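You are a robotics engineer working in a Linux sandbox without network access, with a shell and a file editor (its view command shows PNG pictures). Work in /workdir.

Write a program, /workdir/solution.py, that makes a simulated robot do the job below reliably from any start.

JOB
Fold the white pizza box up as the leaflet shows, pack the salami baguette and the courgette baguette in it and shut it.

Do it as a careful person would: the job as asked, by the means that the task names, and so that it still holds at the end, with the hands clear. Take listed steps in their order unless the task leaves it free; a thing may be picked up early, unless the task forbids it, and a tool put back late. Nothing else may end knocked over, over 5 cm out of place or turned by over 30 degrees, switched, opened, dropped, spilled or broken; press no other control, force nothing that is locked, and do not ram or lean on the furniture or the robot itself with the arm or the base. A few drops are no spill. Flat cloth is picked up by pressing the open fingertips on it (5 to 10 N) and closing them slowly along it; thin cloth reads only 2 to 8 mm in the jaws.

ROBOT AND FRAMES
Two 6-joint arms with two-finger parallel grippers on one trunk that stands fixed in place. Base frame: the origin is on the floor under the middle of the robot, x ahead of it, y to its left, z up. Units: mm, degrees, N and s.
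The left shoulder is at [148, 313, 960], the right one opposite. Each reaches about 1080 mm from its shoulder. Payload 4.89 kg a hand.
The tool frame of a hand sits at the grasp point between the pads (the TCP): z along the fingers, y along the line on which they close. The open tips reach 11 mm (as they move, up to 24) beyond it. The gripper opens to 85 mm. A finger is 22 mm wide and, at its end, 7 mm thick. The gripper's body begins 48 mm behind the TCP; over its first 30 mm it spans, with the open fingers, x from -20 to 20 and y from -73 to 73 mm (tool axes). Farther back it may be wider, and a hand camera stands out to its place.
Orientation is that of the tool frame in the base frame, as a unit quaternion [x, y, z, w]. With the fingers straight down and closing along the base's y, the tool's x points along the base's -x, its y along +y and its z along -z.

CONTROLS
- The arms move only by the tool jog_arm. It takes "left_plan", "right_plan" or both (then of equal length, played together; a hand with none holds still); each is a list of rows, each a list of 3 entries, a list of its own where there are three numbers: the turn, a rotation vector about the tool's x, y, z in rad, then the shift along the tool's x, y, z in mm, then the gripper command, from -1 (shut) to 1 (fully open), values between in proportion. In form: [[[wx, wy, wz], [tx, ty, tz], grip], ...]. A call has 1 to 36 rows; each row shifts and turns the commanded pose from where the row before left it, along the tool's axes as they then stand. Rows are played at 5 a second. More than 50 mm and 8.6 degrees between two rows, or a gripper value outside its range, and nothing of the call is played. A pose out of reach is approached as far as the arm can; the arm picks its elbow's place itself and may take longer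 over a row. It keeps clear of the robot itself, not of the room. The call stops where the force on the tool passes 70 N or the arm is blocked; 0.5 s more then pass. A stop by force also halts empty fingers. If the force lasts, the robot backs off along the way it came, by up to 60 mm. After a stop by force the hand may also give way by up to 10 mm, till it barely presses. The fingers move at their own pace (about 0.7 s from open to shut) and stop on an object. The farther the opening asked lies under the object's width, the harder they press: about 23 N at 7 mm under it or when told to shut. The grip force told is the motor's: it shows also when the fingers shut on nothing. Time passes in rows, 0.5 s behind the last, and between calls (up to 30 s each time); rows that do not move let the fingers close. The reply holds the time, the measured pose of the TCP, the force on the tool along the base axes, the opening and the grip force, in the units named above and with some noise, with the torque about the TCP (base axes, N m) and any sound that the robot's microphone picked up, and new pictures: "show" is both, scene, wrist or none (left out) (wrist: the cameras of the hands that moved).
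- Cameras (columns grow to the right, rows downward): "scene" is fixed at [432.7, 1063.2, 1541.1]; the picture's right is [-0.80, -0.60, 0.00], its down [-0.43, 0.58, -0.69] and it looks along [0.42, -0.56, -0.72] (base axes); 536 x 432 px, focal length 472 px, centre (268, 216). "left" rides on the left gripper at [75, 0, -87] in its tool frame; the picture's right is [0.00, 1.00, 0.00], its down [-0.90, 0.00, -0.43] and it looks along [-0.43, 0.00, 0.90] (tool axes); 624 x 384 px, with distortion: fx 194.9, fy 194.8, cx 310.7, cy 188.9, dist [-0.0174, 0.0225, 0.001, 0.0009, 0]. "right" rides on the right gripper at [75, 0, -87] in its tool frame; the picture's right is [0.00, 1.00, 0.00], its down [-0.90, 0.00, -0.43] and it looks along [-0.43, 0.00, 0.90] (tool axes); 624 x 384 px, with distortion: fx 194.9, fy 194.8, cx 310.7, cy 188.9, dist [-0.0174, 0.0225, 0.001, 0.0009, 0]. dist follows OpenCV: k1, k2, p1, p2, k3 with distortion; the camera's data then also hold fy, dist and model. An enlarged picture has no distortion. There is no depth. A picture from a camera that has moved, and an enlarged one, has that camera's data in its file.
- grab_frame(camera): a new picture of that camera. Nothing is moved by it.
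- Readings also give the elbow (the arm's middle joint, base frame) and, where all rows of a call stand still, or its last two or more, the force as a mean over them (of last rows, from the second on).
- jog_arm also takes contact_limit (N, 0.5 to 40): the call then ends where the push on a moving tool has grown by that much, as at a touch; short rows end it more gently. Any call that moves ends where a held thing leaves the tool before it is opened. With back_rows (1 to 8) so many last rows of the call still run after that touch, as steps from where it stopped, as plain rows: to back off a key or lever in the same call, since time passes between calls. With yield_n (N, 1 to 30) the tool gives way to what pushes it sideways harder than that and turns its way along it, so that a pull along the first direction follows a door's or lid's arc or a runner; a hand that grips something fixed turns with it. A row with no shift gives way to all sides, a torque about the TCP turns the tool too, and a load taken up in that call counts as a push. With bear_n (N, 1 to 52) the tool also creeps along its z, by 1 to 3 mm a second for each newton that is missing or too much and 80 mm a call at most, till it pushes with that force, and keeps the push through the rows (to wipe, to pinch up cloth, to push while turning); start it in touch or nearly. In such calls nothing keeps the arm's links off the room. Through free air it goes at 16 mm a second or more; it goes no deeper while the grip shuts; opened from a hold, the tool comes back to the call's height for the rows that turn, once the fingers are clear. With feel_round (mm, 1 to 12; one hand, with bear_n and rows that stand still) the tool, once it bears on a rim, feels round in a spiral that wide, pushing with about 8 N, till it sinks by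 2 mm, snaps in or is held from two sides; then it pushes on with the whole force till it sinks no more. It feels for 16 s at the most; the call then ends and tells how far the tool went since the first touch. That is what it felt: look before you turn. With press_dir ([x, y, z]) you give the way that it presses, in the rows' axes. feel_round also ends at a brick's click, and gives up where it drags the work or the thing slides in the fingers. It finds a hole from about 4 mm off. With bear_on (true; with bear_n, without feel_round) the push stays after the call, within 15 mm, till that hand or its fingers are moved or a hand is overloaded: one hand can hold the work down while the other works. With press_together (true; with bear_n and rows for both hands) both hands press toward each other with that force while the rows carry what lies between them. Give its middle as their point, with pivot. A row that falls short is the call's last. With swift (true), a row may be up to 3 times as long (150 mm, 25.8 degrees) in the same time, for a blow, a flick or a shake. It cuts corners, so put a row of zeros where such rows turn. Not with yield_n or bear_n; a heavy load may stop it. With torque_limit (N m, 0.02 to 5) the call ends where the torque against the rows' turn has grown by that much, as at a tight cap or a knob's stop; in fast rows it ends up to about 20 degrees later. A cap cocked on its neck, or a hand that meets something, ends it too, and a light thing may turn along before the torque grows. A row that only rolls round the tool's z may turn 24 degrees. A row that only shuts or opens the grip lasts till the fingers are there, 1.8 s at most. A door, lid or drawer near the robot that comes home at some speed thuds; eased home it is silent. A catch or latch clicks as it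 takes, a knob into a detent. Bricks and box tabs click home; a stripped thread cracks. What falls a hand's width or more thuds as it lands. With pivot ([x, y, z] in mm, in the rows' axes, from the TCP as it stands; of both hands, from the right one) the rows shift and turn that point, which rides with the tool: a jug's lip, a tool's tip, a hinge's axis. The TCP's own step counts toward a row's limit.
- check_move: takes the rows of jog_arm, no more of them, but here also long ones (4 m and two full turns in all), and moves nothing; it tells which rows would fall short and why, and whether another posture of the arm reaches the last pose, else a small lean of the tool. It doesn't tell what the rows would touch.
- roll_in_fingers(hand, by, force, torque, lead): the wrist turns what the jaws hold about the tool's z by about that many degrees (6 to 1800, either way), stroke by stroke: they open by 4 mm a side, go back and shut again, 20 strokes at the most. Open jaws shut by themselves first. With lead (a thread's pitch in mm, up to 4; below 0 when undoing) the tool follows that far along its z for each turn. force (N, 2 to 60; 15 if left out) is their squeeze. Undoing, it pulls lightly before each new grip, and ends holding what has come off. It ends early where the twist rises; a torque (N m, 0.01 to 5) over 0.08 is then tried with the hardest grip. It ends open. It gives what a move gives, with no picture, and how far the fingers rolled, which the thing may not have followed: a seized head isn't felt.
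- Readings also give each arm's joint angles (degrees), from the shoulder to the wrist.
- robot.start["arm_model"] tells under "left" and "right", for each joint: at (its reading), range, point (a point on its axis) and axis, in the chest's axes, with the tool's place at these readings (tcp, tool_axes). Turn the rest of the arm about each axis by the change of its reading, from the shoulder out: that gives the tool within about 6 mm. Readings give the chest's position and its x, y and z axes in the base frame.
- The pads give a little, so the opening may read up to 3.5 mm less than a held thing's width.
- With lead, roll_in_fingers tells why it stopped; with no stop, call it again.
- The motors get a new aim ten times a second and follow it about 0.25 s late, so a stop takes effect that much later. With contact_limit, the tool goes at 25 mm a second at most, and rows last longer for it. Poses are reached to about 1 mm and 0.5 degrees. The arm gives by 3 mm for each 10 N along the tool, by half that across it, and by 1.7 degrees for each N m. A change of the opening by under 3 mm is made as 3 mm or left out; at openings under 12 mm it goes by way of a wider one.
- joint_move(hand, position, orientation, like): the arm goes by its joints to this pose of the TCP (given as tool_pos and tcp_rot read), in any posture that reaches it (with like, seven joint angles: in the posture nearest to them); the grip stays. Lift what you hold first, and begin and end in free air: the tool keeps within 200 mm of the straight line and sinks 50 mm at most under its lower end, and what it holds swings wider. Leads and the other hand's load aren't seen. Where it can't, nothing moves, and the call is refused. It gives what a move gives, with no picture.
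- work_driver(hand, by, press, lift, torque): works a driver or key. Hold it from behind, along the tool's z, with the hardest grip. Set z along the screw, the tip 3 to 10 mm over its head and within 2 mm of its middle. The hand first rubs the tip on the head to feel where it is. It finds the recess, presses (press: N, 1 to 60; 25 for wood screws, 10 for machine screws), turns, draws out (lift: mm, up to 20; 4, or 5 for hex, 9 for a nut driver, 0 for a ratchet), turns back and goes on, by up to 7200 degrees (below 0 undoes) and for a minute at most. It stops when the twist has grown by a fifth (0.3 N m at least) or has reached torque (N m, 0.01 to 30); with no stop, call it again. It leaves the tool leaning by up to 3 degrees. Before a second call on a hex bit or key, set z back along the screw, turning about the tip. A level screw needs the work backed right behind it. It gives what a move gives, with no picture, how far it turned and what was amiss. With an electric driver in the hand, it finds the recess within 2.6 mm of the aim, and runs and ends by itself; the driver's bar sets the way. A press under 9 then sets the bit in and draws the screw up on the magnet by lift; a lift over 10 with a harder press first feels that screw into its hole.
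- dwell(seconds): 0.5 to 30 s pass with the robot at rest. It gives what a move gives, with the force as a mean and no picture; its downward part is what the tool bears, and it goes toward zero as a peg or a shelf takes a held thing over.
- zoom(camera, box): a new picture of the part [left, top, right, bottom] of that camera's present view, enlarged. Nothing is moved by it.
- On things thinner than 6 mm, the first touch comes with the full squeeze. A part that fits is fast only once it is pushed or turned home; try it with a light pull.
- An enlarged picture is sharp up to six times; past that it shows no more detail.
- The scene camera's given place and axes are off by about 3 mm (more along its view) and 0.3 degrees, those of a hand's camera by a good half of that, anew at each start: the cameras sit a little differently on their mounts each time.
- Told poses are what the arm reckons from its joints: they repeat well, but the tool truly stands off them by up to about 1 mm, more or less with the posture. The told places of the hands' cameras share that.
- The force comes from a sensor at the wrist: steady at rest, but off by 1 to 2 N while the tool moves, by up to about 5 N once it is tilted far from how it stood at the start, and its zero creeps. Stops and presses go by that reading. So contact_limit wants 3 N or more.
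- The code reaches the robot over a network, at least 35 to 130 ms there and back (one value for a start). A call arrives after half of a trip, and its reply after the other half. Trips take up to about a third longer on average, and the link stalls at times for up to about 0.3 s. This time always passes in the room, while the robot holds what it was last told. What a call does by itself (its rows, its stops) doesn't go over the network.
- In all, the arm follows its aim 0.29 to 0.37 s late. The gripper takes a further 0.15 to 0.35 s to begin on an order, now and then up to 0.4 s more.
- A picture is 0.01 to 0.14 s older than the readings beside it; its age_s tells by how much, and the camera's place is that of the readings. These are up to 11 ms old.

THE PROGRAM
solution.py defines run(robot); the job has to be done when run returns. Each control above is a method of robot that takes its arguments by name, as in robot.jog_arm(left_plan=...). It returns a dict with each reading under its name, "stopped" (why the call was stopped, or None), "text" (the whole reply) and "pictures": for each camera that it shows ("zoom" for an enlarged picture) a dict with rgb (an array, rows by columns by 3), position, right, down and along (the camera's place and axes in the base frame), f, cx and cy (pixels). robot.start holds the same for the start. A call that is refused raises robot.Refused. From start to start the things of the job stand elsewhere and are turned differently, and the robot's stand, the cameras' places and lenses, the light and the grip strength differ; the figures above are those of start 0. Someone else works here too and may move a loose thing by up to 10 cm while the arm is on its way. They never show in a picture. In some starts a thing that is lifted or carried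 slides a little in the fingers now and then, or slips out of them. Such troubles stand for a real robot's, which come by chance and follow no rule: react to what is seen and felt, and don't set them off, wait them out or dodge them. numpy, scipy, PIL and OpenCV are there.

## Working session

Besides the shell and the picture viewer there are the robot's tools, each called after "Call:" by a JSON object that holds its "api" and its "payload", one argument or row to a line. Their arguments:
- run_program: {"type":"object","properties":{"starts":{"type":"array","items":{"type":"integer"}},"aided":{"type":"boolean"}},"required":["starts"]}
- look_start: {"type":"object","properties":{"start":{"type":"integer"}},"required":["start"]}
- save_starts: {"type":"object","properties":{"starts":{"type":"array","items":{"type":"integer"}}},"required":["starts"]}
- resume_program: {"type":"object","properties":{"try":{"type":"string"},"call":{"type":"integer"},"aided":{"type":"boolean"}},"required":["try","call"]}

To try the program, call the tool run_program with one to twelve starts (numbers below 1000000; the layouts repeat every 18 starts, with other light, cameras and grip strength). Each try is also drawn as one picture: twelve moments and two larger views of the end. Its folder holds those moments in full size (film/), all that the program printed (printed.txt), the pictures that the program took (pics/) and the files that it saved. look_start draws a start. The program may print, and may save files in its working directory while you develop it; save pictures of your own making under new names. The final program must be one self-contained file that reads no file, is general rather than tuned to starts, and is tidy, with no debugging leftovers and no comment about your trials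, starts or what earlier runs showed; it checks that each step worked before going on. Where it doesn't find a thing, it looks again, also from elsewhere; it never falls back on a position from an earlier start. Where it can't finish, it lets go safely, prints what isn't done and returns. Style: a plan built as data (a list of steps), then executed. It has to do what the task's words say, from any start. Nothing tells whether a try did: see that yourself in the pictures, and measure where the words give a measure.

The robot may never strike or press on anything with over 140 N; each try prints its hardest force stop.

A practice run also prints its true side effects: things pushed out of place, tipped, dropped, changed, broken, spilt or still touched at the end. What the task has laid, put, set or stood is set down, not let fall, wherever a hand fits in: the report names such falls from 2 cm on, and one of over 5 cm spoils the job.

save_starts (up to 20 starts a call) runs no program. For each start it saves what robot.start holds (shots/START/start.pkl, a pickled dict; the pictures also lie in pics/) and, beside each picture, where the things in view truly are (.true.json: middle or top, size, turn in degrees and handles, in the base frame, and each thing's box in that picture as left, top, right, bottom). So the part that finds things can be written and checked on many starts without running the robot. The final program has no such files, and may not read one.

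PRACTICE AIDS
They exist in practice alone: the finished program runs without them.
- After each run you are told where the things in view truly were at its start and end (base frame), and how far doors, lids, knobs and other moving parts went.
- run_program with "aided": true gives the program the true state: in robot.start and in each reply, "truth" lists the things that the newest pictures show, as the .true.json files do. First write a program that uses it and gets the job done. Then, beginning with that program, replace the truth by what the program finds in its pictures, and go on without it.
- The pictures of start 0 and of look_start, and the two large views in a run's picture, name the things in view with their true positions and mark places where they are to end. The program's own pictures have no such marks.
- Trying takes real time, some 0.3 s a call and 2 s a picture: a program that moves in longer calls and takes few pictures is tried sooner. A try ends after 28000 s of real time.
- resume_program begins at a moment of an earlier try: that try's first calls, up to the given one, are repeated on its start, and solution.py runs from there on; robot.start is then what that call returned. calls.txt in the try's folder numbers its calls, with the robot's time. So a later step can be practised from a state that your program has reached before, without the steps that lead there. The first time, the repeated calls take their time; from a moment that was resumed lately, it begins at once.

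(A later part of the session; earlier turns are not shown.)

Call:
{"api": "run_program", "payload": {
  "starts": [17,2,13,16,3,11],
  "aided": true
}}

```text
start 17: the program ran to its end; ended at 917 s after 388 calls; force stops 0; side effects: none; picture: runs/046_start17/film.png
truly, at the start (base frame, mm): white pizza box middle [835.0, 558.0, 741.0], turned 18.0 degrees; salami baguette middle [811.0, 115.0, 763.0], turned -26.0 degrees; white pizza box inside top [834.0, 559.0, 743.0], turned 18.0 degrees; courgette baguette middle [859.0, 194.0, 763.0], turned -34.0 degrees; white pizza box left side middle [725.0, 523.0, 741.0], turned to 0.0 degrees (shut 90.0, open 0.0); white pizza box left back ear middle [688.0, 637.0, 741.0], turned to 0.0 degrees (shut 90.0, open 0.0); red plug middle [806.0, -58.0, 747.0], turned -81.0 degrees; white pizza box left front ear middle [762.0, 406.0, 741.0], turned to -0.0 degrees (shut 90.0, open 0.0); white pizza box left lid wing middle [661.0, 754.0, 741.0], turned to 0.0 degrees (shut 90.0, open 0.0); serving board middle [834.0, 153.0, 746.0], turned -31.0 degrees; white pizza box back wall middle [798.0, 673.0, 741.0], turned to -0.0 degrees (shut 90.0, open 0.0); yellow plug middle [808.0, -198.0, 747.0], turned -81.0 degrees; white pizza box front wall middle [872.0, 443.0, 741.0], turned to -0.0 degrees (shut 90.0, open 0.0); white pizza box wall top middle [880.0, 417.0, 741.0], turned to -0.0 degrees (shut 90.0, open 0.0); white pizza box lid middle [763.0, 783.0, 741.0], turned to 0.0 degrees (shut 90.0, open 0.0)
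truly, at the end (base frame, mm): white pizza box middle [750.0, 451.0, 741.0], turned 12.0 degrees; salami baguette middle [785.0, 458.0, 754.0], turned -78.0 degrees; white pizza box inside top [750.0, 452.0, 743.0], turned 12.0 degrees; courgette baguette middle [715.0, 443.0, 754.0], turned -78.0 degrees; white pizza box lid middle [749.0, 458.0, 786.0], turned to 94.5 degrees (shut 90.0, open 0.0); white pizza box wall top middle [770.0, 359.0, 790.0], turned to 87.1 degrees (shut 90.0, open 0.0); white pizza box right lid wing middle [834.0, 474.0, 767.0], turned to 92.2 degrees (shut 90.0, open 0.0); white pizza box right side middle [840.0, 470.0, 766.0], turned to 89.7 degrees (shut 90.0, open 0.0); white pizza box right front ear middle [831.0, 373.0, 766.0], turned to 89.6 degrees (shut 90.0, open 0.0); white pizza box inner wall middle [770.0, 363.0, 766.0], turned to 92.1 degrees (shut 90.0, open 0.0); white pizza box right back ear middle [793.0, 556.0, 766.0], turned to 89.4 degrees (shut 90.0, open 0.0); white pizza box lid flap middle [769.0, 368.0, 763.0], turned to 85.2 degrees (shut 90.0, open 0.0); white pizza box front wall middle [771.0, 356.0, 766.0], turned to 89.4 degrees (shut 90.0, open 0.0); white pizza box back wall middle [729.0, 546.0, 766.0], turned to 87.5 degrees (shut 90.0, open 0.0); white pizza box left lid wing middle [665.0, 437.0, 767.0], turned to 92.9 degrees (shut 90.0, open 0.0); white pizza box left side middle [661.0, 431.0, 766.0], turned to 89.9 degrees (shut 90.0, open 0.0)
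truly, parts that move: white pizza box left side turns from 90 (shut) to 0 (open) degrees: 0 at the start, 0 to 147.3 on the way, 89.9 at the end; white pizza box left back ear turns from 90 (shut) to 0 (open) degrees: 0 at the start, -27.9 to 152.3 on the way, 90.5 at the end; white pizza box left front ear turns from 90 (shut) to 0 (open) degrees: -0 at the start, -27.4 to 152.6 on the way, 89.6 at the end; white pizza box left lid wing turns from 90 (shut) to 0 (open) degrees: 0 at the start, 0 to 157.1 on the way, 92.9 at the end; white pizza box back wall turns from 90 (shut) to 0 (open) degrees: -0 at the start, -1 to 90.5 on the way, 87.5 at the end; white pizza box front wall turns from 90 (shut) to 0 (open) degrees: -0 at the start, -1.7 to 90.6 on the way, 89.4 at the end; white pizza box wall top turns from 90 (shut) to 0 (open) degrees: -0 at the start, -0 to 94.2 on the way, 87.1 at the end; white pizza box lid turns from 90 (shut) to 0 (open) degrees: 0 at the start, -1.8 to 94.5 on the way, 94.5 at the end
The box is folded, packed and shut.

start 2: the program ran to its end; ended at 996 s after 416 calls; force stops 0; side effects: none; picture: runs/046_start2/film.png
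truly, at the start (base frame, mm): white pizza box middle [761.0, 485.0, 741.0], turned -28.0 degrees; salami baguette middle [758.0, 124.0, 763.0], turned -46.0 degrees; white pizza box inside top [762.0, 486.0, 743.0], turned -28.0 degrees; courgette baguette middle [829.0, 182.0, 763.0], turned -54.0 degrees; white pizza box left front ear middle [602.0, 431.0, 741.0], turned to -0.0 degrees (shut 90.0, open 0.0); red plug middle [756.0, -58.0, 747.0], turned -81.0 degrees; white pizza box left side middle [659.0, 539.0, 741.0], turned to 0.0 degrees (shut 90.0, open 0.0); white pizza box inner wall middle [679.0, 330.0, 741.0], turned to 0.0 degrees (shut 90.0, open 0.0); white pizza box wall top middle [692.0, 354.0, 741.0], turned to -0.0 degrees (shut 90.0, open 0.0); white pizza box front wall middle [704.0, 378.0, 741.0], turned to -0.0 degrees (shut 90.0, open 0.0); serving board middle [793.0, 152.0, 746.0], turned -51.0 degrees; yellow plug middle [758.0, -198.0, 747.0], turned -81.0 degrees; white pizza box left back ear middle [716.0, 645.0, 741.0], turned to 0.0 degrees (shut 90.0, open 0.0); white pizza box right front ear middle [806.0, 322.0, 741.0], turned to -0.0 degrees (shut 90.0, open 0.0)
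truly, at the end (base frame, mm): white pizza box middle [713.0, 470.0, 741.0], turned -3.0 degrees; salami baguette middle [751.0, 462.0, 754.0], turned -94.0 degrees; white pizza box inside top [713.0, 471.0, 743.0], turned -3.0 degrees; courgette baguette middle [678.0, 468.0, 754.0], turned -94.0 degrees; white pizza box lid middle [713.0, 477.0, 786.0], turned to 94.5 degrees (shut 90.0, open 0.0); white pizza box wall top middle [708.0, 376.0, 790.0], turned to 90.3 degrees (shut 90.0, open 0.0); white pizza box right lid wing middle [800.0, 469.0, 767.0], turned to 90.1 degrees (shut 90.0, open 0.0); white pizza box right side middle [805.0, 464.0, 766.0], turned to 89.6 degrees (shut 90.0, open 0.0); white pizza box right back ear middle [783.0, 559.0, 766.0], turned to 89.5 degrees (shut 90.0, open 0.0); white pizza box right front ear middle [770.0, 373.0, 766.0], turned to 89.6 degrees (shut 90.0, open 0.0); white pizza box inner wall middle [708.0, 380.0, 766.0], turned to 88.9 degrees (shut 90.0, open 0.0); white pizza box back wall middle [719.0, 567.0, 766.0], turned to 87.5 degrees (shut 90.0, open 0.0); white pizza box lid flap middle [708.0, 384.0, 763.0], turned to 85.2 degrees (shut 90.0, open 0.0); white pizza box front wall middle [707.0, 373.0, 766.0], turned to 89.4 degrees (shut 90.0, open 0.0); white pizza box left lid wing middle [627.0, 479.0, 767.0], turned to 91.0 degrees (shut 90.0, open 0.0); white pizza box left side middle [622.0, 475.0, 766.0], turned to 89.6 degrees (shut 90.0, open 0.0)
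truly, parts that move: white pizza box left front ear turns from 90 (shut) to 0 (open) degrees: -0 at the start, -27.8 to 152 on the way, 89.6 at the end; white pizza box left side turns from 90 (shut) to 0 (open) degrees: 0 at the start, 0 to 147.7 on the way, 89.6 at the end; white pizza box inner wall turns from 90 (shut) to 0 (open) degrees: 0 at the start, -0.2 to 132.4 on the way, 88.9 at the end; white pizza box wall top turns from 90 (shut) to 0 (open) degrees: -0 at the start, -0.1 to 94.9 on the way, 90.3 at the end; white pizza box front wall turns from 90 (shut) to 0 (open) degrees: -0 at the start, -1.6 to 90.6 on the way, 89.4 at the end; white pizza box left back ear turns from 90 (shut) to 0 (open) degrees: 0 at the start, -27.8 to 152.1 on the way, 88.4 at the end; white pizza box right front ear turns from 90 (shut) to 0 (open) degrees: -0 at the start, -27.3 to 152.5 on the way, 89.6 at the end; white pizza box right side turns from 90 (shut) to 0 (open) degrees: 0 at the start, 0 to 147.3 on the way, 89.6 at the end
Trying to press the far wing square: the left hand fell short of its goal.
Trying to shut the lid: the lid jams.
The box is folded, packed and shut.

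start 13: the program ran to its end; ended at 966 s after 417 calls; force stops 0; side effects: none; picture: runs/046_start13/film.png
truly, at the start (base frame, mm): white pizza box middle [853.0, 483.0, 741.0], turned -3.0 degrees; salami baguette middle [819.0, 124.0, 763.0], turned 58.0 degrees; white pizza box inside top [853.0, 485.0, 743.0], turned -3.0 degrees; courgette baguette middle [746.0, 179.0, 763.0], turned 50.0 degrees; red plug middle [756.0, -58.0, 747.0], turned -81.0 degrees; yellow plug middle [758.0, -198.0, 747.0], turned -81.0 degrees; serving board middle [783.0, 151.0, 746.0], turned 53.0 degrees; white pizza box left side middle [738.0, 490.0, 741.0], turned to 0.0 degrees (shut 90.0, open 0.0); white pizza box left back ear middle [744.0, 610.0, 741.0], turned to 0.0 degrees (shut 90.0, open 0.0)
truly, at the end (base frame, mm): white pizza box middle [711.0, 464.0, 741.0], turned 0.0 degrees; salami baguette middle [748.0, 464.0, 754.0], turned 90.0 degrees; white pizza box inside top [711.0, 466.0, 743.0], turned 0.0 degrees; courgette baguette middle [676.0, 465.0, 754.0], turned 90.0 degrees; white pizza box lid middle [711.0, 471.0, 786.0], turned to 94.5 degrees (shut 90.0, open 0.0); white pizza box wall top middle [711.0, 370.0, 790.0], turned to 88.9 degrees (shut 90.0, open 0.0); white pizza box right lid wing middle [797.0, 468.0, 767.0], turned to 93.5 degrees (shut 90.0, open 0.0); white pizza box right side middle [803.0, 463.0, 766.0], turned to 89.7 degrees (shut 90.0, open 0.0); white pizza box right front ear middle [773.0, 370.0, 766.0], turned to 89.6 degrees (shut 90.0, open 0.0); white pizza box right back ear middle [776.0, 557.0, 766.0], turned to 89.4 degrees (shut 90.0, open 0.0); white pizza box inner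 wall middle [711.0, 374.0, 766.0], turned to 90.3 degrees (shut 90.0, open 0.0); white pizza box lid flap middle [711.0, 379.0, 763.0], turned to 85.2 degrees (shut 90.0, open 0.0); white pizza box front wall middle [711.0, 367.0, 766.0], turned to 89.4 degrees (shut 90.0, open 0.0); white pizza box back wall middle [712.0, 561.0, 766.0], turned to 87.5 degrees (shut 90.0, open 0.0); white pizza box left lid wing middle [626.0, 469.0, 767.0], turned to 94.4 degrees (shut 90.0, open 0.0); white pizza box left side middle [620.0, 464.0, 766.0], turned to 89.8 degrees (shut 90.0, open 0.0)
truly, parts that move: white pizza box left side turns from 90 (shut) to 0 (open) degrees: 0 at the start, 0 to 147.7 on the way, 89.8 at the end; white pizza box left back ear turns from 90 (shut) to 0 (open) degrees: 0 at the start, -27.8 to 151.7 on the way, 90.2 at the end; white pizza box left front ear turns from 90 (shut) to 0 (open) degrees: -0 at the start, -27.8 to 151.6 on the way, 89.6 at the end; white pizza box front wall turns from 90 (shut) to 0 (open) degrees: -0 at the start, -1.8 to 90.6 on the way, 89.4 at the end; white pizza box back wall turns from 90 (shut) to 0 (open) degrees: -0 at the start, -1.4 to 90.5 on the way, 87.5 at the end; white pizza box wall top turns from 90 (shut) to 0 (open) degrees: -0 at the start, -0.3 to 94.5 on the way, 88.9 at the end; white pizza box inner wall turns from 90 (shut) to 0 (open) degrees: 0 at the start, -0.7 to 130.2 on the way, 90.3 at the end; white pizza box right side turns from 90 (shut) to 0 (open) degrees: 0 at the start, 0 to 147.9 on the way, 89.7 at the end
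Trying to fold the near side up: the left hand fell short of its goal.
Trying to fold the near side up: the left hand fell short of its goal.
Trying to fold the near side up: the left hand fell short of its goal.
Trying to fold the near side up: the left hand fell short of its goal.
The box is folded, packed and shut.

start 16: the program ran to its end; ended at 953 s after 431 calls; force stops 0; side effects: none; picture: runs/046_start16/film.png
truly, at the start (base frame, mm): white pizza box middle [784.0, 493.0, 741.0], turned -9.0 degrees; salami baguette middle [734.0, 135.0, 763.0], turned -18.0 degrees; white pizza box inside top [785.0, 495.0, 743.0], turned -9.0 degrees; courgette baguette middle [771.0, 220.0, 763.0], turned -26.0 degrees; white pizza box left side middle [670.0, 511.0, 741.0], turned to 0.0 degrees (shut 90.0, open 0.0); white pizza box left back ear middle [689.0, 630.0, 741.0], turned to 0.0 degrees (shut 90.0, open 0.0); white pizza box left front ear middle [651.0, 390.0, 741.0], turned to -0.0 degrees (shut 90.0, open 0.0); red plug middle [756.0, -58.0, 747.0], turned -81.0 degrees; white pizza box left lid wing middle [716.0, 746.0, 741.0], turned to 0.0 degrees (shut 90.0, open 0.0); serving board middle [752.0, 177.0, 746.0], turned -23.0 degrees; white pizza box back wall middle [803.0, 612.0, 741.0], turned to -0.0 degrees (shut 90.0, open 0.0); yellow plug middle [758.0, -198.0, 747.0], turned -81.0 degrees; white pizza box front wall middle [766.0, 374.0, 741.0], turned to -0.0 degrees (shut 90.0, open 0.0); white pizza box lid middle [820.0, 727.0, 741.0], turned to 0.0 degrees (shut 90.0, open 0.0); white pizza box wall top middle [762.0, 347.0, 741.0], turned to -0.0 degrees (shut 90.0, open 0.0); white pizza box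 inner wall middle [757.0, 320.0, 741.0], turned to 0.0 degrees (shut 90.0, open 0.0)
truly, at the end (base frame, mm): white pizza box middle [713.0, 461.0, 741.0], turned 0.0 degrees; salami baguette middle [749.0, 461.0, 754.0], turned -90.0 degrees; white pizza box inside top [713.0, 462.0, 743.0], turned 0.0 degrees; courgette baguette middle [677.0, 461.0, 754.0], turned -90.0 degrees; white pizza box lid middle [713.0, 468.0, 786.0], turned to 94.4 degrees (shut 90.0, open 0.0); white pizza box wall top middle [714.0, 367.0, 790.0], turned to 83.6 degrees (shut 90.0, open 0.0); white pizza box right lid wing middle [799.0, 465.0, 767.0], turned to 92.6 degrees (shut 90.0, open 0.0); white pizza box right side middle [805.0, 461.0, 766.0], turned to 89.7 degrees (shut 90.0, open 0.0); white pizza box right front ear middle [776.0, 367.0, 766.0], turned to 89.6 degrees (shut 90.0, open 0.0); white pizza box inner wall middle [714.0, 371.0, 767.0], turned to 95.5 degrees (shut 90.0, open 0.0); white pizza box right back ear middle [778.0, 554.0, 766.0], turned to 89.4 degrees (shut 90.0, open 0.0); white pizza box lid flap middle [713.0, 376.0, 764.0], turned to 85.3 degrees (shut 90.0, open 0.0); white pizza box front wall middle [714.0, 364.0, 766.0], turned to 89.4 degrees (shut 90.0, open 0.0); white pizza box back wall middle [713.0, 558.0, 766.0], turned to 87.5 degrees (shut 90.0, open 0.0); white pizza box left lid wing middle [627.0, 465.0, 767.0], turned to 93.0 degrees (shut 90.0, open 0.0); white pizza box left side middle [622.0, 461.0, 766.0], turned to 89.9 degrees (shut 90.0, open 0.0)
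truly, parts that move: white pizza box left side turns from 90 (shut) to 0 (open) degrees: 0 at the start, 0 to 147.3 on the way, 89.9 at the end; white pizza box left back ear turns from 90 (shut) to 0 (open) degrees: 0 at the start, -27.6 to 152.3 on the way, 90.4 at the end; white pizza box left front ear turns from 90 (shut) to 0 (open) degrees: -0 at the start, -27.1 to 152.1 on the way, 89.6 at the end; white pizza box left lid wing turns from 90 (shut) to 0 (open) degrees: 0 at the start, 0 to 157.4 on the way, 93 at the end; white pizza box back wall turns from 90 (shut) to 0 (open) degrees: -0 at the start, -1.6 to 90.5 on the way, 87.5 at the end; white pizza box front wall turns from 90 (shut) to 0 (open) degrees: -0 at the start, -1.7 to 90.6 on the way, 89.4 at the end; white pizza box lid turns from 90 (shut) to 0 (open) degrees: 0 at the start, -2.1 to 94.4 on the way, 94.4 at the end; white pizza box wall top turns from 90 (shut) to 0 (open) degrees: -0 at the start, -0.3 to 95 on the way, 83.6 at the end
Trying to press the far wing square: the left hand fell short of its goal.
Trying to press the far wing square: the left hand fell short of its goal.
The box is folded, packed and shut.

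start 3: the program ran to its end; ended at 866 s after 356 calls; force stops 0; side effects: none; picture: runs/046_start3/film.png
truly, at the start (base frame, mm): white pizza box middle [795.0, 499.0, 741.0], turned 18.0 degrees; salami baguette middle [748.0, 189.0, 763.0], turned 172.0 degrees; white pizza box inside top [795.0, 501.0, 743.0], turned 18.0 degrees; courgette baguette middle [728.0, 99.0, 763.0], turned 164.0 degrees; red plug middle [756.0, -58.0, 747.0], turned -81.0 degrees; serving board middle [738.0, 145.0, 746.0], turned 167.0 degrees; white pizza box left back ear middle [648.0, 577.0, 741.0], turned to 0.0 degrees (shut 90.0, open 0.0); white pizza box left side middle [686.0, 463.0, 741.0], turned to 0.0 degrees (shut 90.0, open 0.0); yellow plug middle [758.0, -198.0, 747.0], turned -81.0 degrees; white pizza box left lid wing middle [619.0, 693.0, 741.0], turned to 0.0 degrees (shut 90.0, open 0.0); white pizza box back wall middle [757.0, 614.0, 741.0], turned to -0.0 degrees (shut 90.0, open 0.0); white pizza box left front ear middle [724.0, 347.0, 741.0], turned to -0.0 degrees (shut 90.0, open 0.0); white pizza box lid middle [721.0, 723.0, 741.0], turned to 0.0 degrees (shut 90.0, open 0.0); white pizza box front wall middle [833.0, 385.0, 741.0], turned to -0.0 degrees (shut 90.0, open 0.0)
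truly, at the end (base frame, mm): white pizza box middle [711.0, 460.0, 741.0], turned 0.0 degrees; salami baguette middle [748.0, 189.0, 763.0], turned 172.0 degrees; white pizza box inside top [711.0, 462.0, 743.0], turned 0.0 degrees; courgette baguette middle [728.0, 99.0, 763.0], turned 164.0 degrees; white pizza box right back ear middle [776.0, 553.0, 766.0], turned to 90.4 degrees (shut 90.0, open 0.0); white pizza box left back ear middle [647.0, 553.0, 765.0], turned to 90.3 degrees (shut 90.0, open 0.0); white pizza box right lid wing middle [808.0, 698.0, 771.0], turned to 58.2 degrees (shut 90.0, open 0.0); white pizza box back wall middle [711.0, 581.0, 744.0], turned to 6.9 degrees (shut 90.0, open 0.0); white pizza box right side middle [803.0, 460.0, 766.0], turned to 89.7 degrees (shut 90.0, open 0.0); white pizza box lid middle [711.0, 696.0, 755.0], turned to -1.9 degrees (shut 90.0, open 0.0); white pizza box left lid wing middle [626.0, 697.0, 774.0], turned to 94.3 degrees (shut 90.0, open 0.0); white pizza box left side middle [620.0, 460.0, 766.0], turned to 89.9 degrees (shut 90.0, open 0.0); white pizza box wall top middle [711.0, 367.0, 790.0], turned to 87.5 degrees (shut 90.0, open 0.0); white pizza box lid flap middle [711.0, 793.0, 782.0], turned to 68.1 degrees (shut 90.0, open 0.0); white pizza box inner wall middle [711.0, 371.0, 766.0], turned to 91.6 degrees (shut 90.0, open 0.0); white pizza box right front ear middle [774.0, 367.0, 766.0], turned to 89.6 degrees (shut 90.0, open 0.0)
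truly, parts that move: white pizza box left back ear turns from 90 (shut) to 0 (open) degrees: 0 at the start, -26.7 to 152.1 on the way, 90.3 at the end; white pizza box left side turns from 90 (shut) to 0 (open) degrees: 0 at the start, 0 to 147 on the way, 89.9 at the end; white pizza box left lid wing turns from 90 (shut) to 0 (open) degrees: 0 at the start, 0 to 157.7 on the way, 94.3 at the end; white pizza box back wall turns from 90 (shut) to 0 (open) degrees: -0 at the start, -1.3 to 85.9 on the way, 6.9 at the end; white pizza box left front ear turns from 90 (shut) to 0 (open) degrees: -0 at the start, -26.2 to 151.9 on the way, 89.6 at the end; white pizza box lid turns from 90 (shut) to 0 (open) degrees: 0 at the start, -3 to 10.1 on the way, -1.9 at the end; white pizza box front wall turns from 90 (shut) to 0 (open) degrees: -0 at the start, -1.1 to 90.6 on the way, 89.4 at the end; white pizza box wall top turns from 90 (shut) to 0 (open) degrees: -0 at the start, -0.2 to 95 on the way, 87.5 at the end
Stopped: could not press the far wing square. Not done: press the far wing square; pack the salami baguette; pack the courgette baguette; shut the lid

start 11: the program ran to its end; ended at 922 s after 413 calls; force stops 0; side effects: none; picture: runs/046_start11/film.png
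truly, at the start (base frame, mm): white pizza box middle [732.0, 605.0, 741.0], turned -10.0 degrees; salami baguette middle [817.0, 235.0, 763.0], turned 158.0 degrees; white pizza box inside top [732.0, 607.0, 743.0], turned -10.0 degrees; courgette baguette middle [776.0, 153.0, 763.0], turned 150.0 degrees; red plug middle [756.0, -8.0, 747.0], turned -81.0 degrees; white pizza box left front ear middle [598.0, 504.0, 741.0], turned to -0.0 degrees (shut 90.0, open 0.0); yellow plug middle [758.0, -148.0, 747.0], turned -81.0 degrees; serving board middle [797.0, 195.0, 746.0], turned 153.0 degrees; white pizza box left side middle [618.0, 624.0, 741.0], turned to 0.0 degrees (shut 90.0, open 0.0); white pizza box inner wall middle [703.0, 432.0, 741.0], turned to 0.0 degrees (shut 90.0, open 0.0); white pizza box wall top middle [707.0, 459.0, 741.0], turned to -0.0 degrees (shut 90.0, open 0.0); white pizza box front wall middle [712.0, 486.0, 741.0], turned to -0.0 degrees (shut 90.0, open 0.0)
truly, at the end (base frame, mm): white pizza box middle [728.0, 458.0, 741.0], turned 11.0 degrees; salami baguette middle [817.0, 235.0, 763.0], turned 158.0 degrees; white pizza box inside top [727.0, 460.0, 743.0], turned 11.0 degrees; courgette baguette middle [776.0, 153.0, 763.0], turned 150.0 degrees; white pizza box right back ear middle [773.0, 562.0, 766.0], turned to 90.1 degrees (shut 90.0, open 0.0); white pizza box right lid wing middle [773.0, 709.0, 772.0], turned to 75.5 degrees (shut 90.0, open 0.0); white pizza box left back ear middle [647.0, 538.0, 766.0], turned to 90.2 degrees (shut 90.0, open 0.0); white pizza box right side middle [818.0, 476.0, 766.0], turned to 89.7 degrees (shut 90.0, open 0.0); white pizza box back wall middle [705.0, 577.0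, 744.0], turned to 6.0 degrees (shut 90.0, open 0.0); white pizza box lid middle [683.0, 690.0, 754.0], turned to -1.6 degrees (shut 90.0, open 0.0); white pizza box left lid wing middle [599.0, 676.0, 772.0], turned to 94.9 degrees (shut 90.0, open 0.0); white pizza box wall top middle [745.0, 367.0, 790.0], turned to 85.6 degrees (shut 90.0, open 0.0); white pizza box left side middle [638.0, 441.0, 766.0], turned to 89.8 degrees (shut 90.0, open 0.0); white pizza box lid flap middle [665.0, 785.0, 779.0], turned to 67.3 degrees (shut 90.0, open 0.0); white pizza box right front ear middle [806.0, 378.0, 766.0], turned to 89.6 degrees (shut 90.0, open 0.0); white pizza box inner wall middle [744.0, 370.0, 766.0], turned to 93.5 degrees (shut 90.0, open 0.0)
truly, parts that move: white pizza box left front ear turns from 90 (shut) to 0 (open) degrees: -0 at the start, -24.7 to 152.7 on the way, 89.6 at the end; white pizza box left side turns from 90 (shut) to 0 (open) degrees: 0 at the start, 0 to 146.5 on the way, 89.8 at the end; white pizza box inner wall turns from 90 (shut) to 0 (open) degrees: 0 at the start, 0 to 129.5 on the way, 93.5 at the end; white pizza box wall top turns from 90 (shut) to 0 (open) degrees: -0 at the start, -0 to 94.8 on the way, 85.6 at the end; white pizza box front wall turns from 90 (shut) to 0 (open) degrees: -0 at the start, -1.8 to 90.6 on the way, 89.4 at the end; white pizza box right front ear turns from 90 (shut) to 0 (open) degrees: -0 at the start, -25.3 to 152.9 on the way, 89.6 at the end; white pizza box right side turns from 90 (shut) to 0 (open) degrees: 0 at the start, 0 to 146.7 on the way, 89.7 at the end; white pizza box back wall turns from 90 (shut) to 0 (open) degrees: -0 at the start, -1.2 to 85.9 on the way, 6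 at the end
Trying to fold the near side up: the left hand holds no card: the fingers stand at 7.7 mm.
Trying to fold the far wing: the left hand holds no card: the fingers stand at 9.1 mm.
Trying to fold the far wing: the left hand holds no card: the fingers stand at 6.4 mm.
Trying to press the far wing square: the left hand fell short of its goal.
Trying to press the far wing square: the left hand fell short of its goal.
Trying to press the far wing square: the left hand fell short of its goal.
Stopped: could not press the far wing square. Not done: press the far wing square; pack the salami baguette; pack the courgette baguette; shut the lid
```

```bash
cd /workdir && ls && wc -l src/*.py dev/*.py && cat src/a_geo.py src/b_hand.py
```

```text
__pycache__
dev
pics
runs
shots
solution.py
src
start0
   224 src/a_geo.py
   140 src/b_hand.py
    59 src/c2_state.py
   430 src/d_job.py
    76 src/e_plan.py
    15 dev/e1.py
    10 dev/e10.py
    16 dev/e11.py
    20 dev/e12.py
    21 dev/e13.py
    20 dev/e14.py
     8 dev/e15.py
     6 dev/e16.py
    10 dev/e17.py
     6 dev/e18.py
     6 dev/e19.py
    22 dev/e2.py
     6 dev/e20.py
    13 dev/e21.py
    21 dev/e22.py
    15 dev/e23.py
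    22 dev/e24.py
    30 dev/e25.py
    21 dev/e26.py
     4 dev/e27.py
     5 dev/e28.py
    13 dev/e29.py
    20 dev/e3.py
    20 dev/e4.py
    31 dev/e5.py
    23 dev/e6.py
    22 dev/e7.py
    10 dev/e8.py
    14 dev/e9.py
    15 dev/gshow.py
    54 dev/kin.py
   119 dev/lib0.py
    18 dev/maps.py
    62 dev/mock.py
   420 dev/ops.py
    40 dev/rect.py
    34 dev/resume.py
    56 dev/shim.py
  2197 total
"""Fold the pizza box as its leaflet shows, pack both baguettes and shut it.

Card springs back, so every fold is bent past its angle until it rests where it is wanted. The left hand
folds and looks, the right hand holds. PLAN at the end lists the steps, each with the test that it must pass.
Units are mm, degrees, N and s; a pose is a 4 x 4 matrix in the base frame.
"""
from collections import namedtuple
from contextlib import suppress

import cv2
import numpy as np
from scipy import ndimage, optimize
from scipy.spatial.transform import Rotation


class Trouble(Exception):
    """A step did not go as planned."""


# ---------------------------------------------------------------- poses

X, Y, Z = np.eye(3)
DOWN = np.diag([-1.0, 1.0, -1.0])


def sind(a):
    return np.sin(np.radians(a))


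def cosd(a):
    return np.cos(np.radians(a))


def wrap(a, period=360):
    return (a + period / 2) % period - period / 2


def rot(axis, angle):
    return cv2.Rodrigues(np.asarray(axis, float) * np.radians(angle))[0]


def pose(R=np.eye(3), p=(0, 0, 0)):
    M = np.eye(4)
    M[:3, :3], M[:3, 3] = R, p
    return M


def apply(M, points):
    return np.asarray(points, float) @ M[:3, :3].T + M[:3, 3]


def about(point, axis, angle):
    R = rot(axis, angle)
    return pose(R, point - R @ point)


def placed(R, point, tool_point):
    """The pose with orientation R that puts a point of the tool at a point in space."""
    return pose(R, np.asarray(point, float) - R @ tool_point)


def axes(y, z):
    return np.stack([np.cross(y, z), y, z], 1)


def raised(M, height):
    return pose(p=(0, 0, height)) @ M


def backed(M, distance):
    return M @ pose(p=(0, 0, -distance))


def ramp(keys, counts):
    """Even steps from key to key, without the first key."""
    return [k for a, b, n in zip(keys, keys[1:], counts) for k in np.linspace(a, b, n + 1)[1:]]


def tip(width):
    """How far the fingertips stand beyond the TCP at this opening."""
    return np.sqrt(57.5 ** 2 - (width / 2 - 5.6) ** 2) - 33.0


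# ---------------------------------------------------------------- the box

CARD = 3.0
SET = 0.6  # the share of a long-held bend that a crease keeps
WALL_TOP = 50.5

# Flat coordinates: origin under the middle of the floor, y toward the lid, x away from the robot.
# Each panel has its parent, a point of its crease, the way it extends from there, its length and its cut edges.
Panel = namedtuple("Panel", "parent hinge out length cuts")


def mirrored(*lines):
    return list(lines) + [[(-x, y) for x, y in reversed(line)] for line in lines]


def side_panels(name, s):
    def cut(*line):
        return [[(s * x, y) for x, y in line[::s]]]
    return {
        name: Panel("floor", (91.5 * s, 0), (s, 0), 48.3, cut((139.8, -93), (139.8, 95))),
        name + " front ear": Panel(name, (116 * s, -93.2), (0, -1), 60.6, cut(
            (94.2, -96), (94.2, -153.8), (127.8, -153.8), (137.8, -133.8), (137.8, -96))),
        name + " back ear": Panel(name, (116 * s, 93.2), (0, 1), 57.0, cut(
            (137.8, 97), (137.8, 130.2), (127.8, 150.2), (94.2, 150.2), (94.2, 97))),
        name + " wing": Panel("lid", (87.6 * s, 260), (s, 0), 39.0, cut(
            (87.6, 152.4), (97.4, 155.8), (105.4, 161.8), (112.2, 168.6), (119.4, 180.6), (126.6, 196),
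            (126.6, 308), (87.6, 324))),
    }


PANELS = {
    "floor": Panel(None, (0, 0), (0, 1), 0, mirrored([(32, -87.8), (69, -87.8)], [(69, -92.6), (32, -92.6)])),
    "front": Panel("floor", (0, -96.5), (0, -1), 47.8, mirrored([(93, -144.3), (93, -100)])),
    "top": Panel("front", (0, -144.3), (0, -1), 6.7, []),
    "inner": Panel("top", (0, -151), (0, -1), 47.2, [[(-32, -198.2), (32, -198.2)]] + mirrored(
        [(35, -201), (67, -201)], [(70, -198.2), (86.5, -198.2), (89, -151)])),
    "back": Panel("floor", (0, 96.5), (0, 1), 48.5, mirrored([(92, 98), (92, 145)])),
    "lid": Panel("back", (0, 145), (0, 1), 183.0, []),
    "flap": Panel("lid", (0, 328), (0, 1), 42.0, [[(82, 331), (70, 370), (-70, 370), (-82, 331)]]),
    **side_panels("near", -1),
    **side_panels("far", 1),
}
HINGES = [name for name in PANELS if name != "floor"]
Edge = namedtuple("Edge", "points outward")


def sample_cuts(lines, spacing=4.0):
    """Points along cut edges, which run anticlockwise round their panel, and the way out of it at each."""
    points, outward = [], []
    for line in lines:
        for a, b in zip(np.array(line, float), np.array(line[1:], float)):
            length = np.linalg.norm(b - a)
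            count = max(1, int(length / spacing))
            points += [(*(a + (b - a) * (k + 0.5) / count), 0) for k in range(count)]
            outward += [((b - a)[1] / length, (a - b)[0] / length, 0)] * count
    return Edge(np.array(points), np.array(outward))


EDGES = {name: sample_cuts(panel.cuts) for name, panel in PANELS.items() if panel.cuts}


class Box:
    """Where the box lies, and the angle of each crease."""

    def __init__(self, x, y, yaw, z, angles=None):
        self.x, self.y, self.yaw, self.z = x, y, yaw, z
        self.angles = dict.fromkeys(HINGES, 0.0) if angles is None else angles
        self.base = pose(rot(Z, yaw), (x, y, z))

    def __getitem__(self, name):
        return self.angles[name]

    @property
    def place(self):
        return np.array([self.x, self.y, self.yaw])

    @property
    def middle(self):
        """The point of the table under the middle of the box as it is now folded."""
        along = np.concatenate([apply(self.at((0, 0, 0)).frame(name), EDGES[name].points)[:, 1] for name in EDGES])
        return apply(self.base, (0, (along.min() + along.max()) / 2, 0))

    def at(self, place):
        return Box(*place, self.z, self.angles)

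    def bent(self, **angles):
        return Box(self.x, self.y, self.yaw, self.z, {**self.angles, **angles})

    def frame(self, name):
        """From a panel's flat coordinates to the base frame."""
        panel = PANELS[name]
        if panel.parent is None:
            return self.base
        axis = np.array([panel.out[1], -panel.out[0], 0.0])
        return self.frame(panel.parent) @ about(np.array([*panel.hinge, CARD / 2]), axis, self[name])

    def crease(self, name, along=0.0):
        panel = PANELS[name]
        out = np.array([*panel.out, 0.0])
        across = np.cross(Z, out)
        local = pose(np.stack([out, across, Z], 1), np.array([*panel.hinge, 0]) + along * across)
        return Crease(self.frame(panel.parent) @ local, panel.length, out[1] - out[0])


class Crease(namedtuple("Crease", "frame length hand")):
    """Poses of the left tool at a crease. Its frame has x along the unbent panel and z off the inner face."""

    def moved(self, M):
        return self._replace(frame=M @ self.frame)

    @staticmethod
    def point(angle, radius, face=0):
        """A point of the panel: face is 1 on the inside, -1 on the outside and 0 in the middle of the card."""
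        lift = face * CARD / 2
        return np.array([radius * cosd(angle) - lift * sind(angle), 0,
                         CARD / 2 + radius * sind(angle) + lift * cosd(angle)])

    def jaws(self, slope, width, point, finger=0, swing=0):
        """Jaws across the crease, the fingers at a slope as a panel would be. The inner fingertip (finger -1),
        the outer one (1) or their middle (0) is at point; swing leans the tool along the crease."""
        R = axes(self.hand * np.array([sind(slope), 0, -cosd(slope)]), -np.array([cosd(slope), 0, sind(slope)]))
        return self.frame @ placed(R @ rot(Y, swing), point, [0, self.hand * finger * width / 2, tip(width)])

    def pinch(self, angle, radius, swing=0):
        """Holding the panel by its faces, with the fingertips at a radius from the crease."""
        return self.jaws(angle, CARD, self.point(angle, radius), swing=swing)



# ---------------------------------------------------------------- the baguettes

FOOD = (132.0, 50.0, 22.0)
SALAMI, COURGETTE = "salami baguette", "courgette baguette"


class Food(namedtuple("Food", "x y yaw z")):
    """Where a baguette lies: its middle, the way it points and the height of its underside."""

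    @property
    def frame(self):
        return pose(rot(Z, self.yaw), (self.x, self.y, self.z))

# ---------------------------------------------------------------- the hands

SHUT = 0.0
STILL = (None, None)


class Hand:
    """One arm. It keeps the pose last commanded, since the robot takes its moves as steps from there."""

    def __init__(self, robot, side):
        self.robot, self.side = robot, side
        self.reply = robot.start
        self.sounds = ""
        if side + "_tool_pos" not in self.reply:
            self.wait(0.5)
        self.aim = self.pose
        self.opening = self.width

    @property
    def pose(self):
        turn = Rotation.from_quat(self.reply[self.side + "_tcp_rot"])
        return pose(turn.as_matrix(), self.reply[self.side + "_tool_pos"])

    @property
    def width(self):
        return self.reply[self.side + "_grip_width"]

    @property
    def squeeze(self):
        return self.reply[self.side + "_gripper_force"]

    def note(self, reply):
        self.reply = reply
        self.sounds += str(reply.get("heard", ""))

    def wait(self, seconds):
        """Rest, and return the mean force on the tool."""
        self.note(self.robot.dwell(seconds=seconds))
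        return np.array(self.reply[self.side + "_mean force"])

    def sample(self, way, turn):
        """Cut waypoints (pose, opening[, mm a row]) into rows; None keeps the pose or the opening."""
        rows, last, last_width = [], self.aim, self.opening
        for goal, width, *pace in way:
            goal = last if goal is None else goal
            width = last_width if width is None else width
            spin = Rotation.from_matrix(last[:3, :3].T @ goal[:3, :3]).as_rotvec()
            shift = goal[:3, 3] - last[:3, 3]
            need = max(np.linalg.norm(shift) / (pace[0] if pace else 40), np.degrees(np.linalg.norm(spin)) / turn)
            for u in np.linspace(0, 1, max(1, int(np.ceil(need - 1e-6))) + 1)[1:]:
                rows.append((pose(last[:3, :3] @ cv2.Rodrigues(u * spin)[0], last[:3, 3] + u * shift),
                             last_width + u * (width - last_width)))
            last, last_width = goal, width
        return rows

    def plan(self, rows):
        steps = [np.linalg.inv(a) @ b for a, (b, _) in zip([self.aim] + [r[0] for r in rows], rows)]
        return [[Rotation.from_matrix(D[:3, :3]).as_rotvec().tolist(), D[:3, 3].tolist(),
                 float(np.clip(width / 42.5 - 1, -1, 1))] for D, (_, width) in zip(steps, rows)]

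    def move(self, way, turn=7.5, touch=None, give=15):
        """Follow the waypoints. With touch (N), stop at a push that strong and return True.
        The tool may end short by give, else the move has failed."""
        rows = self.sample(way, turn)
        options = {} if touch is None else {"contact_limit": touch}
        for _ in range(len(rows) + 12):
            part, rows = rows[:36], rows[36:]
            self.note(self.robot.jog_arm(**{self.side + "_plan": self.plan(part)}, **options))
            stop = self.reply["stopped"]
            self.aim, self.opening = part[-1]
            if stop:
                done = int(stop.split("row ")[1].split()[0].strip(":,;")) if "row " in stop else len(part)
                self.aim, self.opening = self.pose, part[min(done, len(part)) - 1][1]
                if "held thing" in stop:
                    rows = part[min(done, len(part)) - 1:] + rows
                elif touch is not None and "blocked" not in stop:
                    return True
                else:
                    raise Trouble(f"the {self.side} hand was {stop}")
            elif np.linalg.norm(self.pose[:3, 3] - self.aim[:3, 3]) > give:
                self.aim = self.pose
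                raise Trouble(f"the {self.side} hand fell short of its goal")
            if not rows:
                return False
        raise Trouble(f"the {self.side} hand keeps being stopped")

    def travel(self, *goals, width=None, pace=40):
        """Go through free air, leaning and turning separately so that the wrist never winds up, and take the
        pose that was reached as the start of the next move."""
        way, last = [], self.aim
        for goal in goals:
            a, b = self.split(last), self.split(goal)
            count = int(max(np.linalg.norm((b - a)[:3]) / pace, np.linalg.norm((b - a)[3:]) / 7.5)) + 1
            way += [(self.join(k), width) for k in ramp([a, b], [count])]
            last = goal
        self.move(way + [STILL], turn=8.5)
        self.aim = self.pose

    def reach(self, goal, width, above=80):
        """Come down to a pose from above."""
        self.travel(raised(goal, above), width=width)
        self.move([(goal, None, 25)])

    def rise(self, height):
        self.move([(raised(self.aim, min(height, 15)), None, 5), (raised(self.aim, height), None, 25)])

    @staticmethod
    def split(M):
        """A pose as position, lean from the vertical and turn about it."""
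        axis = np.cross(-Z, M[:3, 2])
        lean = axis / max(np.linalg.norm(axis), 1e-9) * np.degrees(np.arccos(np.clip(-M[2, 2], -1, 1)))
        spin = rot(lean, -1) @ M[:3, :3] @ DOWN.T
        return np.array([*M[:3, 3], *lean[:2], np.degrees(np.arctan2(spin[1, 0], spin[0, 0]))])

    @staticmethod
    def join(k):
        return pose(rot([k[3], k[4], 0], 1) @ rot(Z, k[5]) @ DOWN, k[:3])

    def grip(self, width):
        """Set the opening and wait until the fingers have stopped."""
        self.opening = width
        self.move([STILL] * 4)
        self.settle()

    def settle(self):
        for _ in range(4):
            before = self.width
            self.wait(0.5)
            if abs(self.width - before) < 0.4:
                return

    def expect(self, low, high, what):
        if not low <= self.width <= high:
            raise Trouble(f"the {self.side} hand holds no {what}: the fingers stand at {self.width:.1f} mm")

    def let_go(self, width, back=60):
        self.grip(width)
        self.move([(backed(self.aim, back), None, 15)])
```

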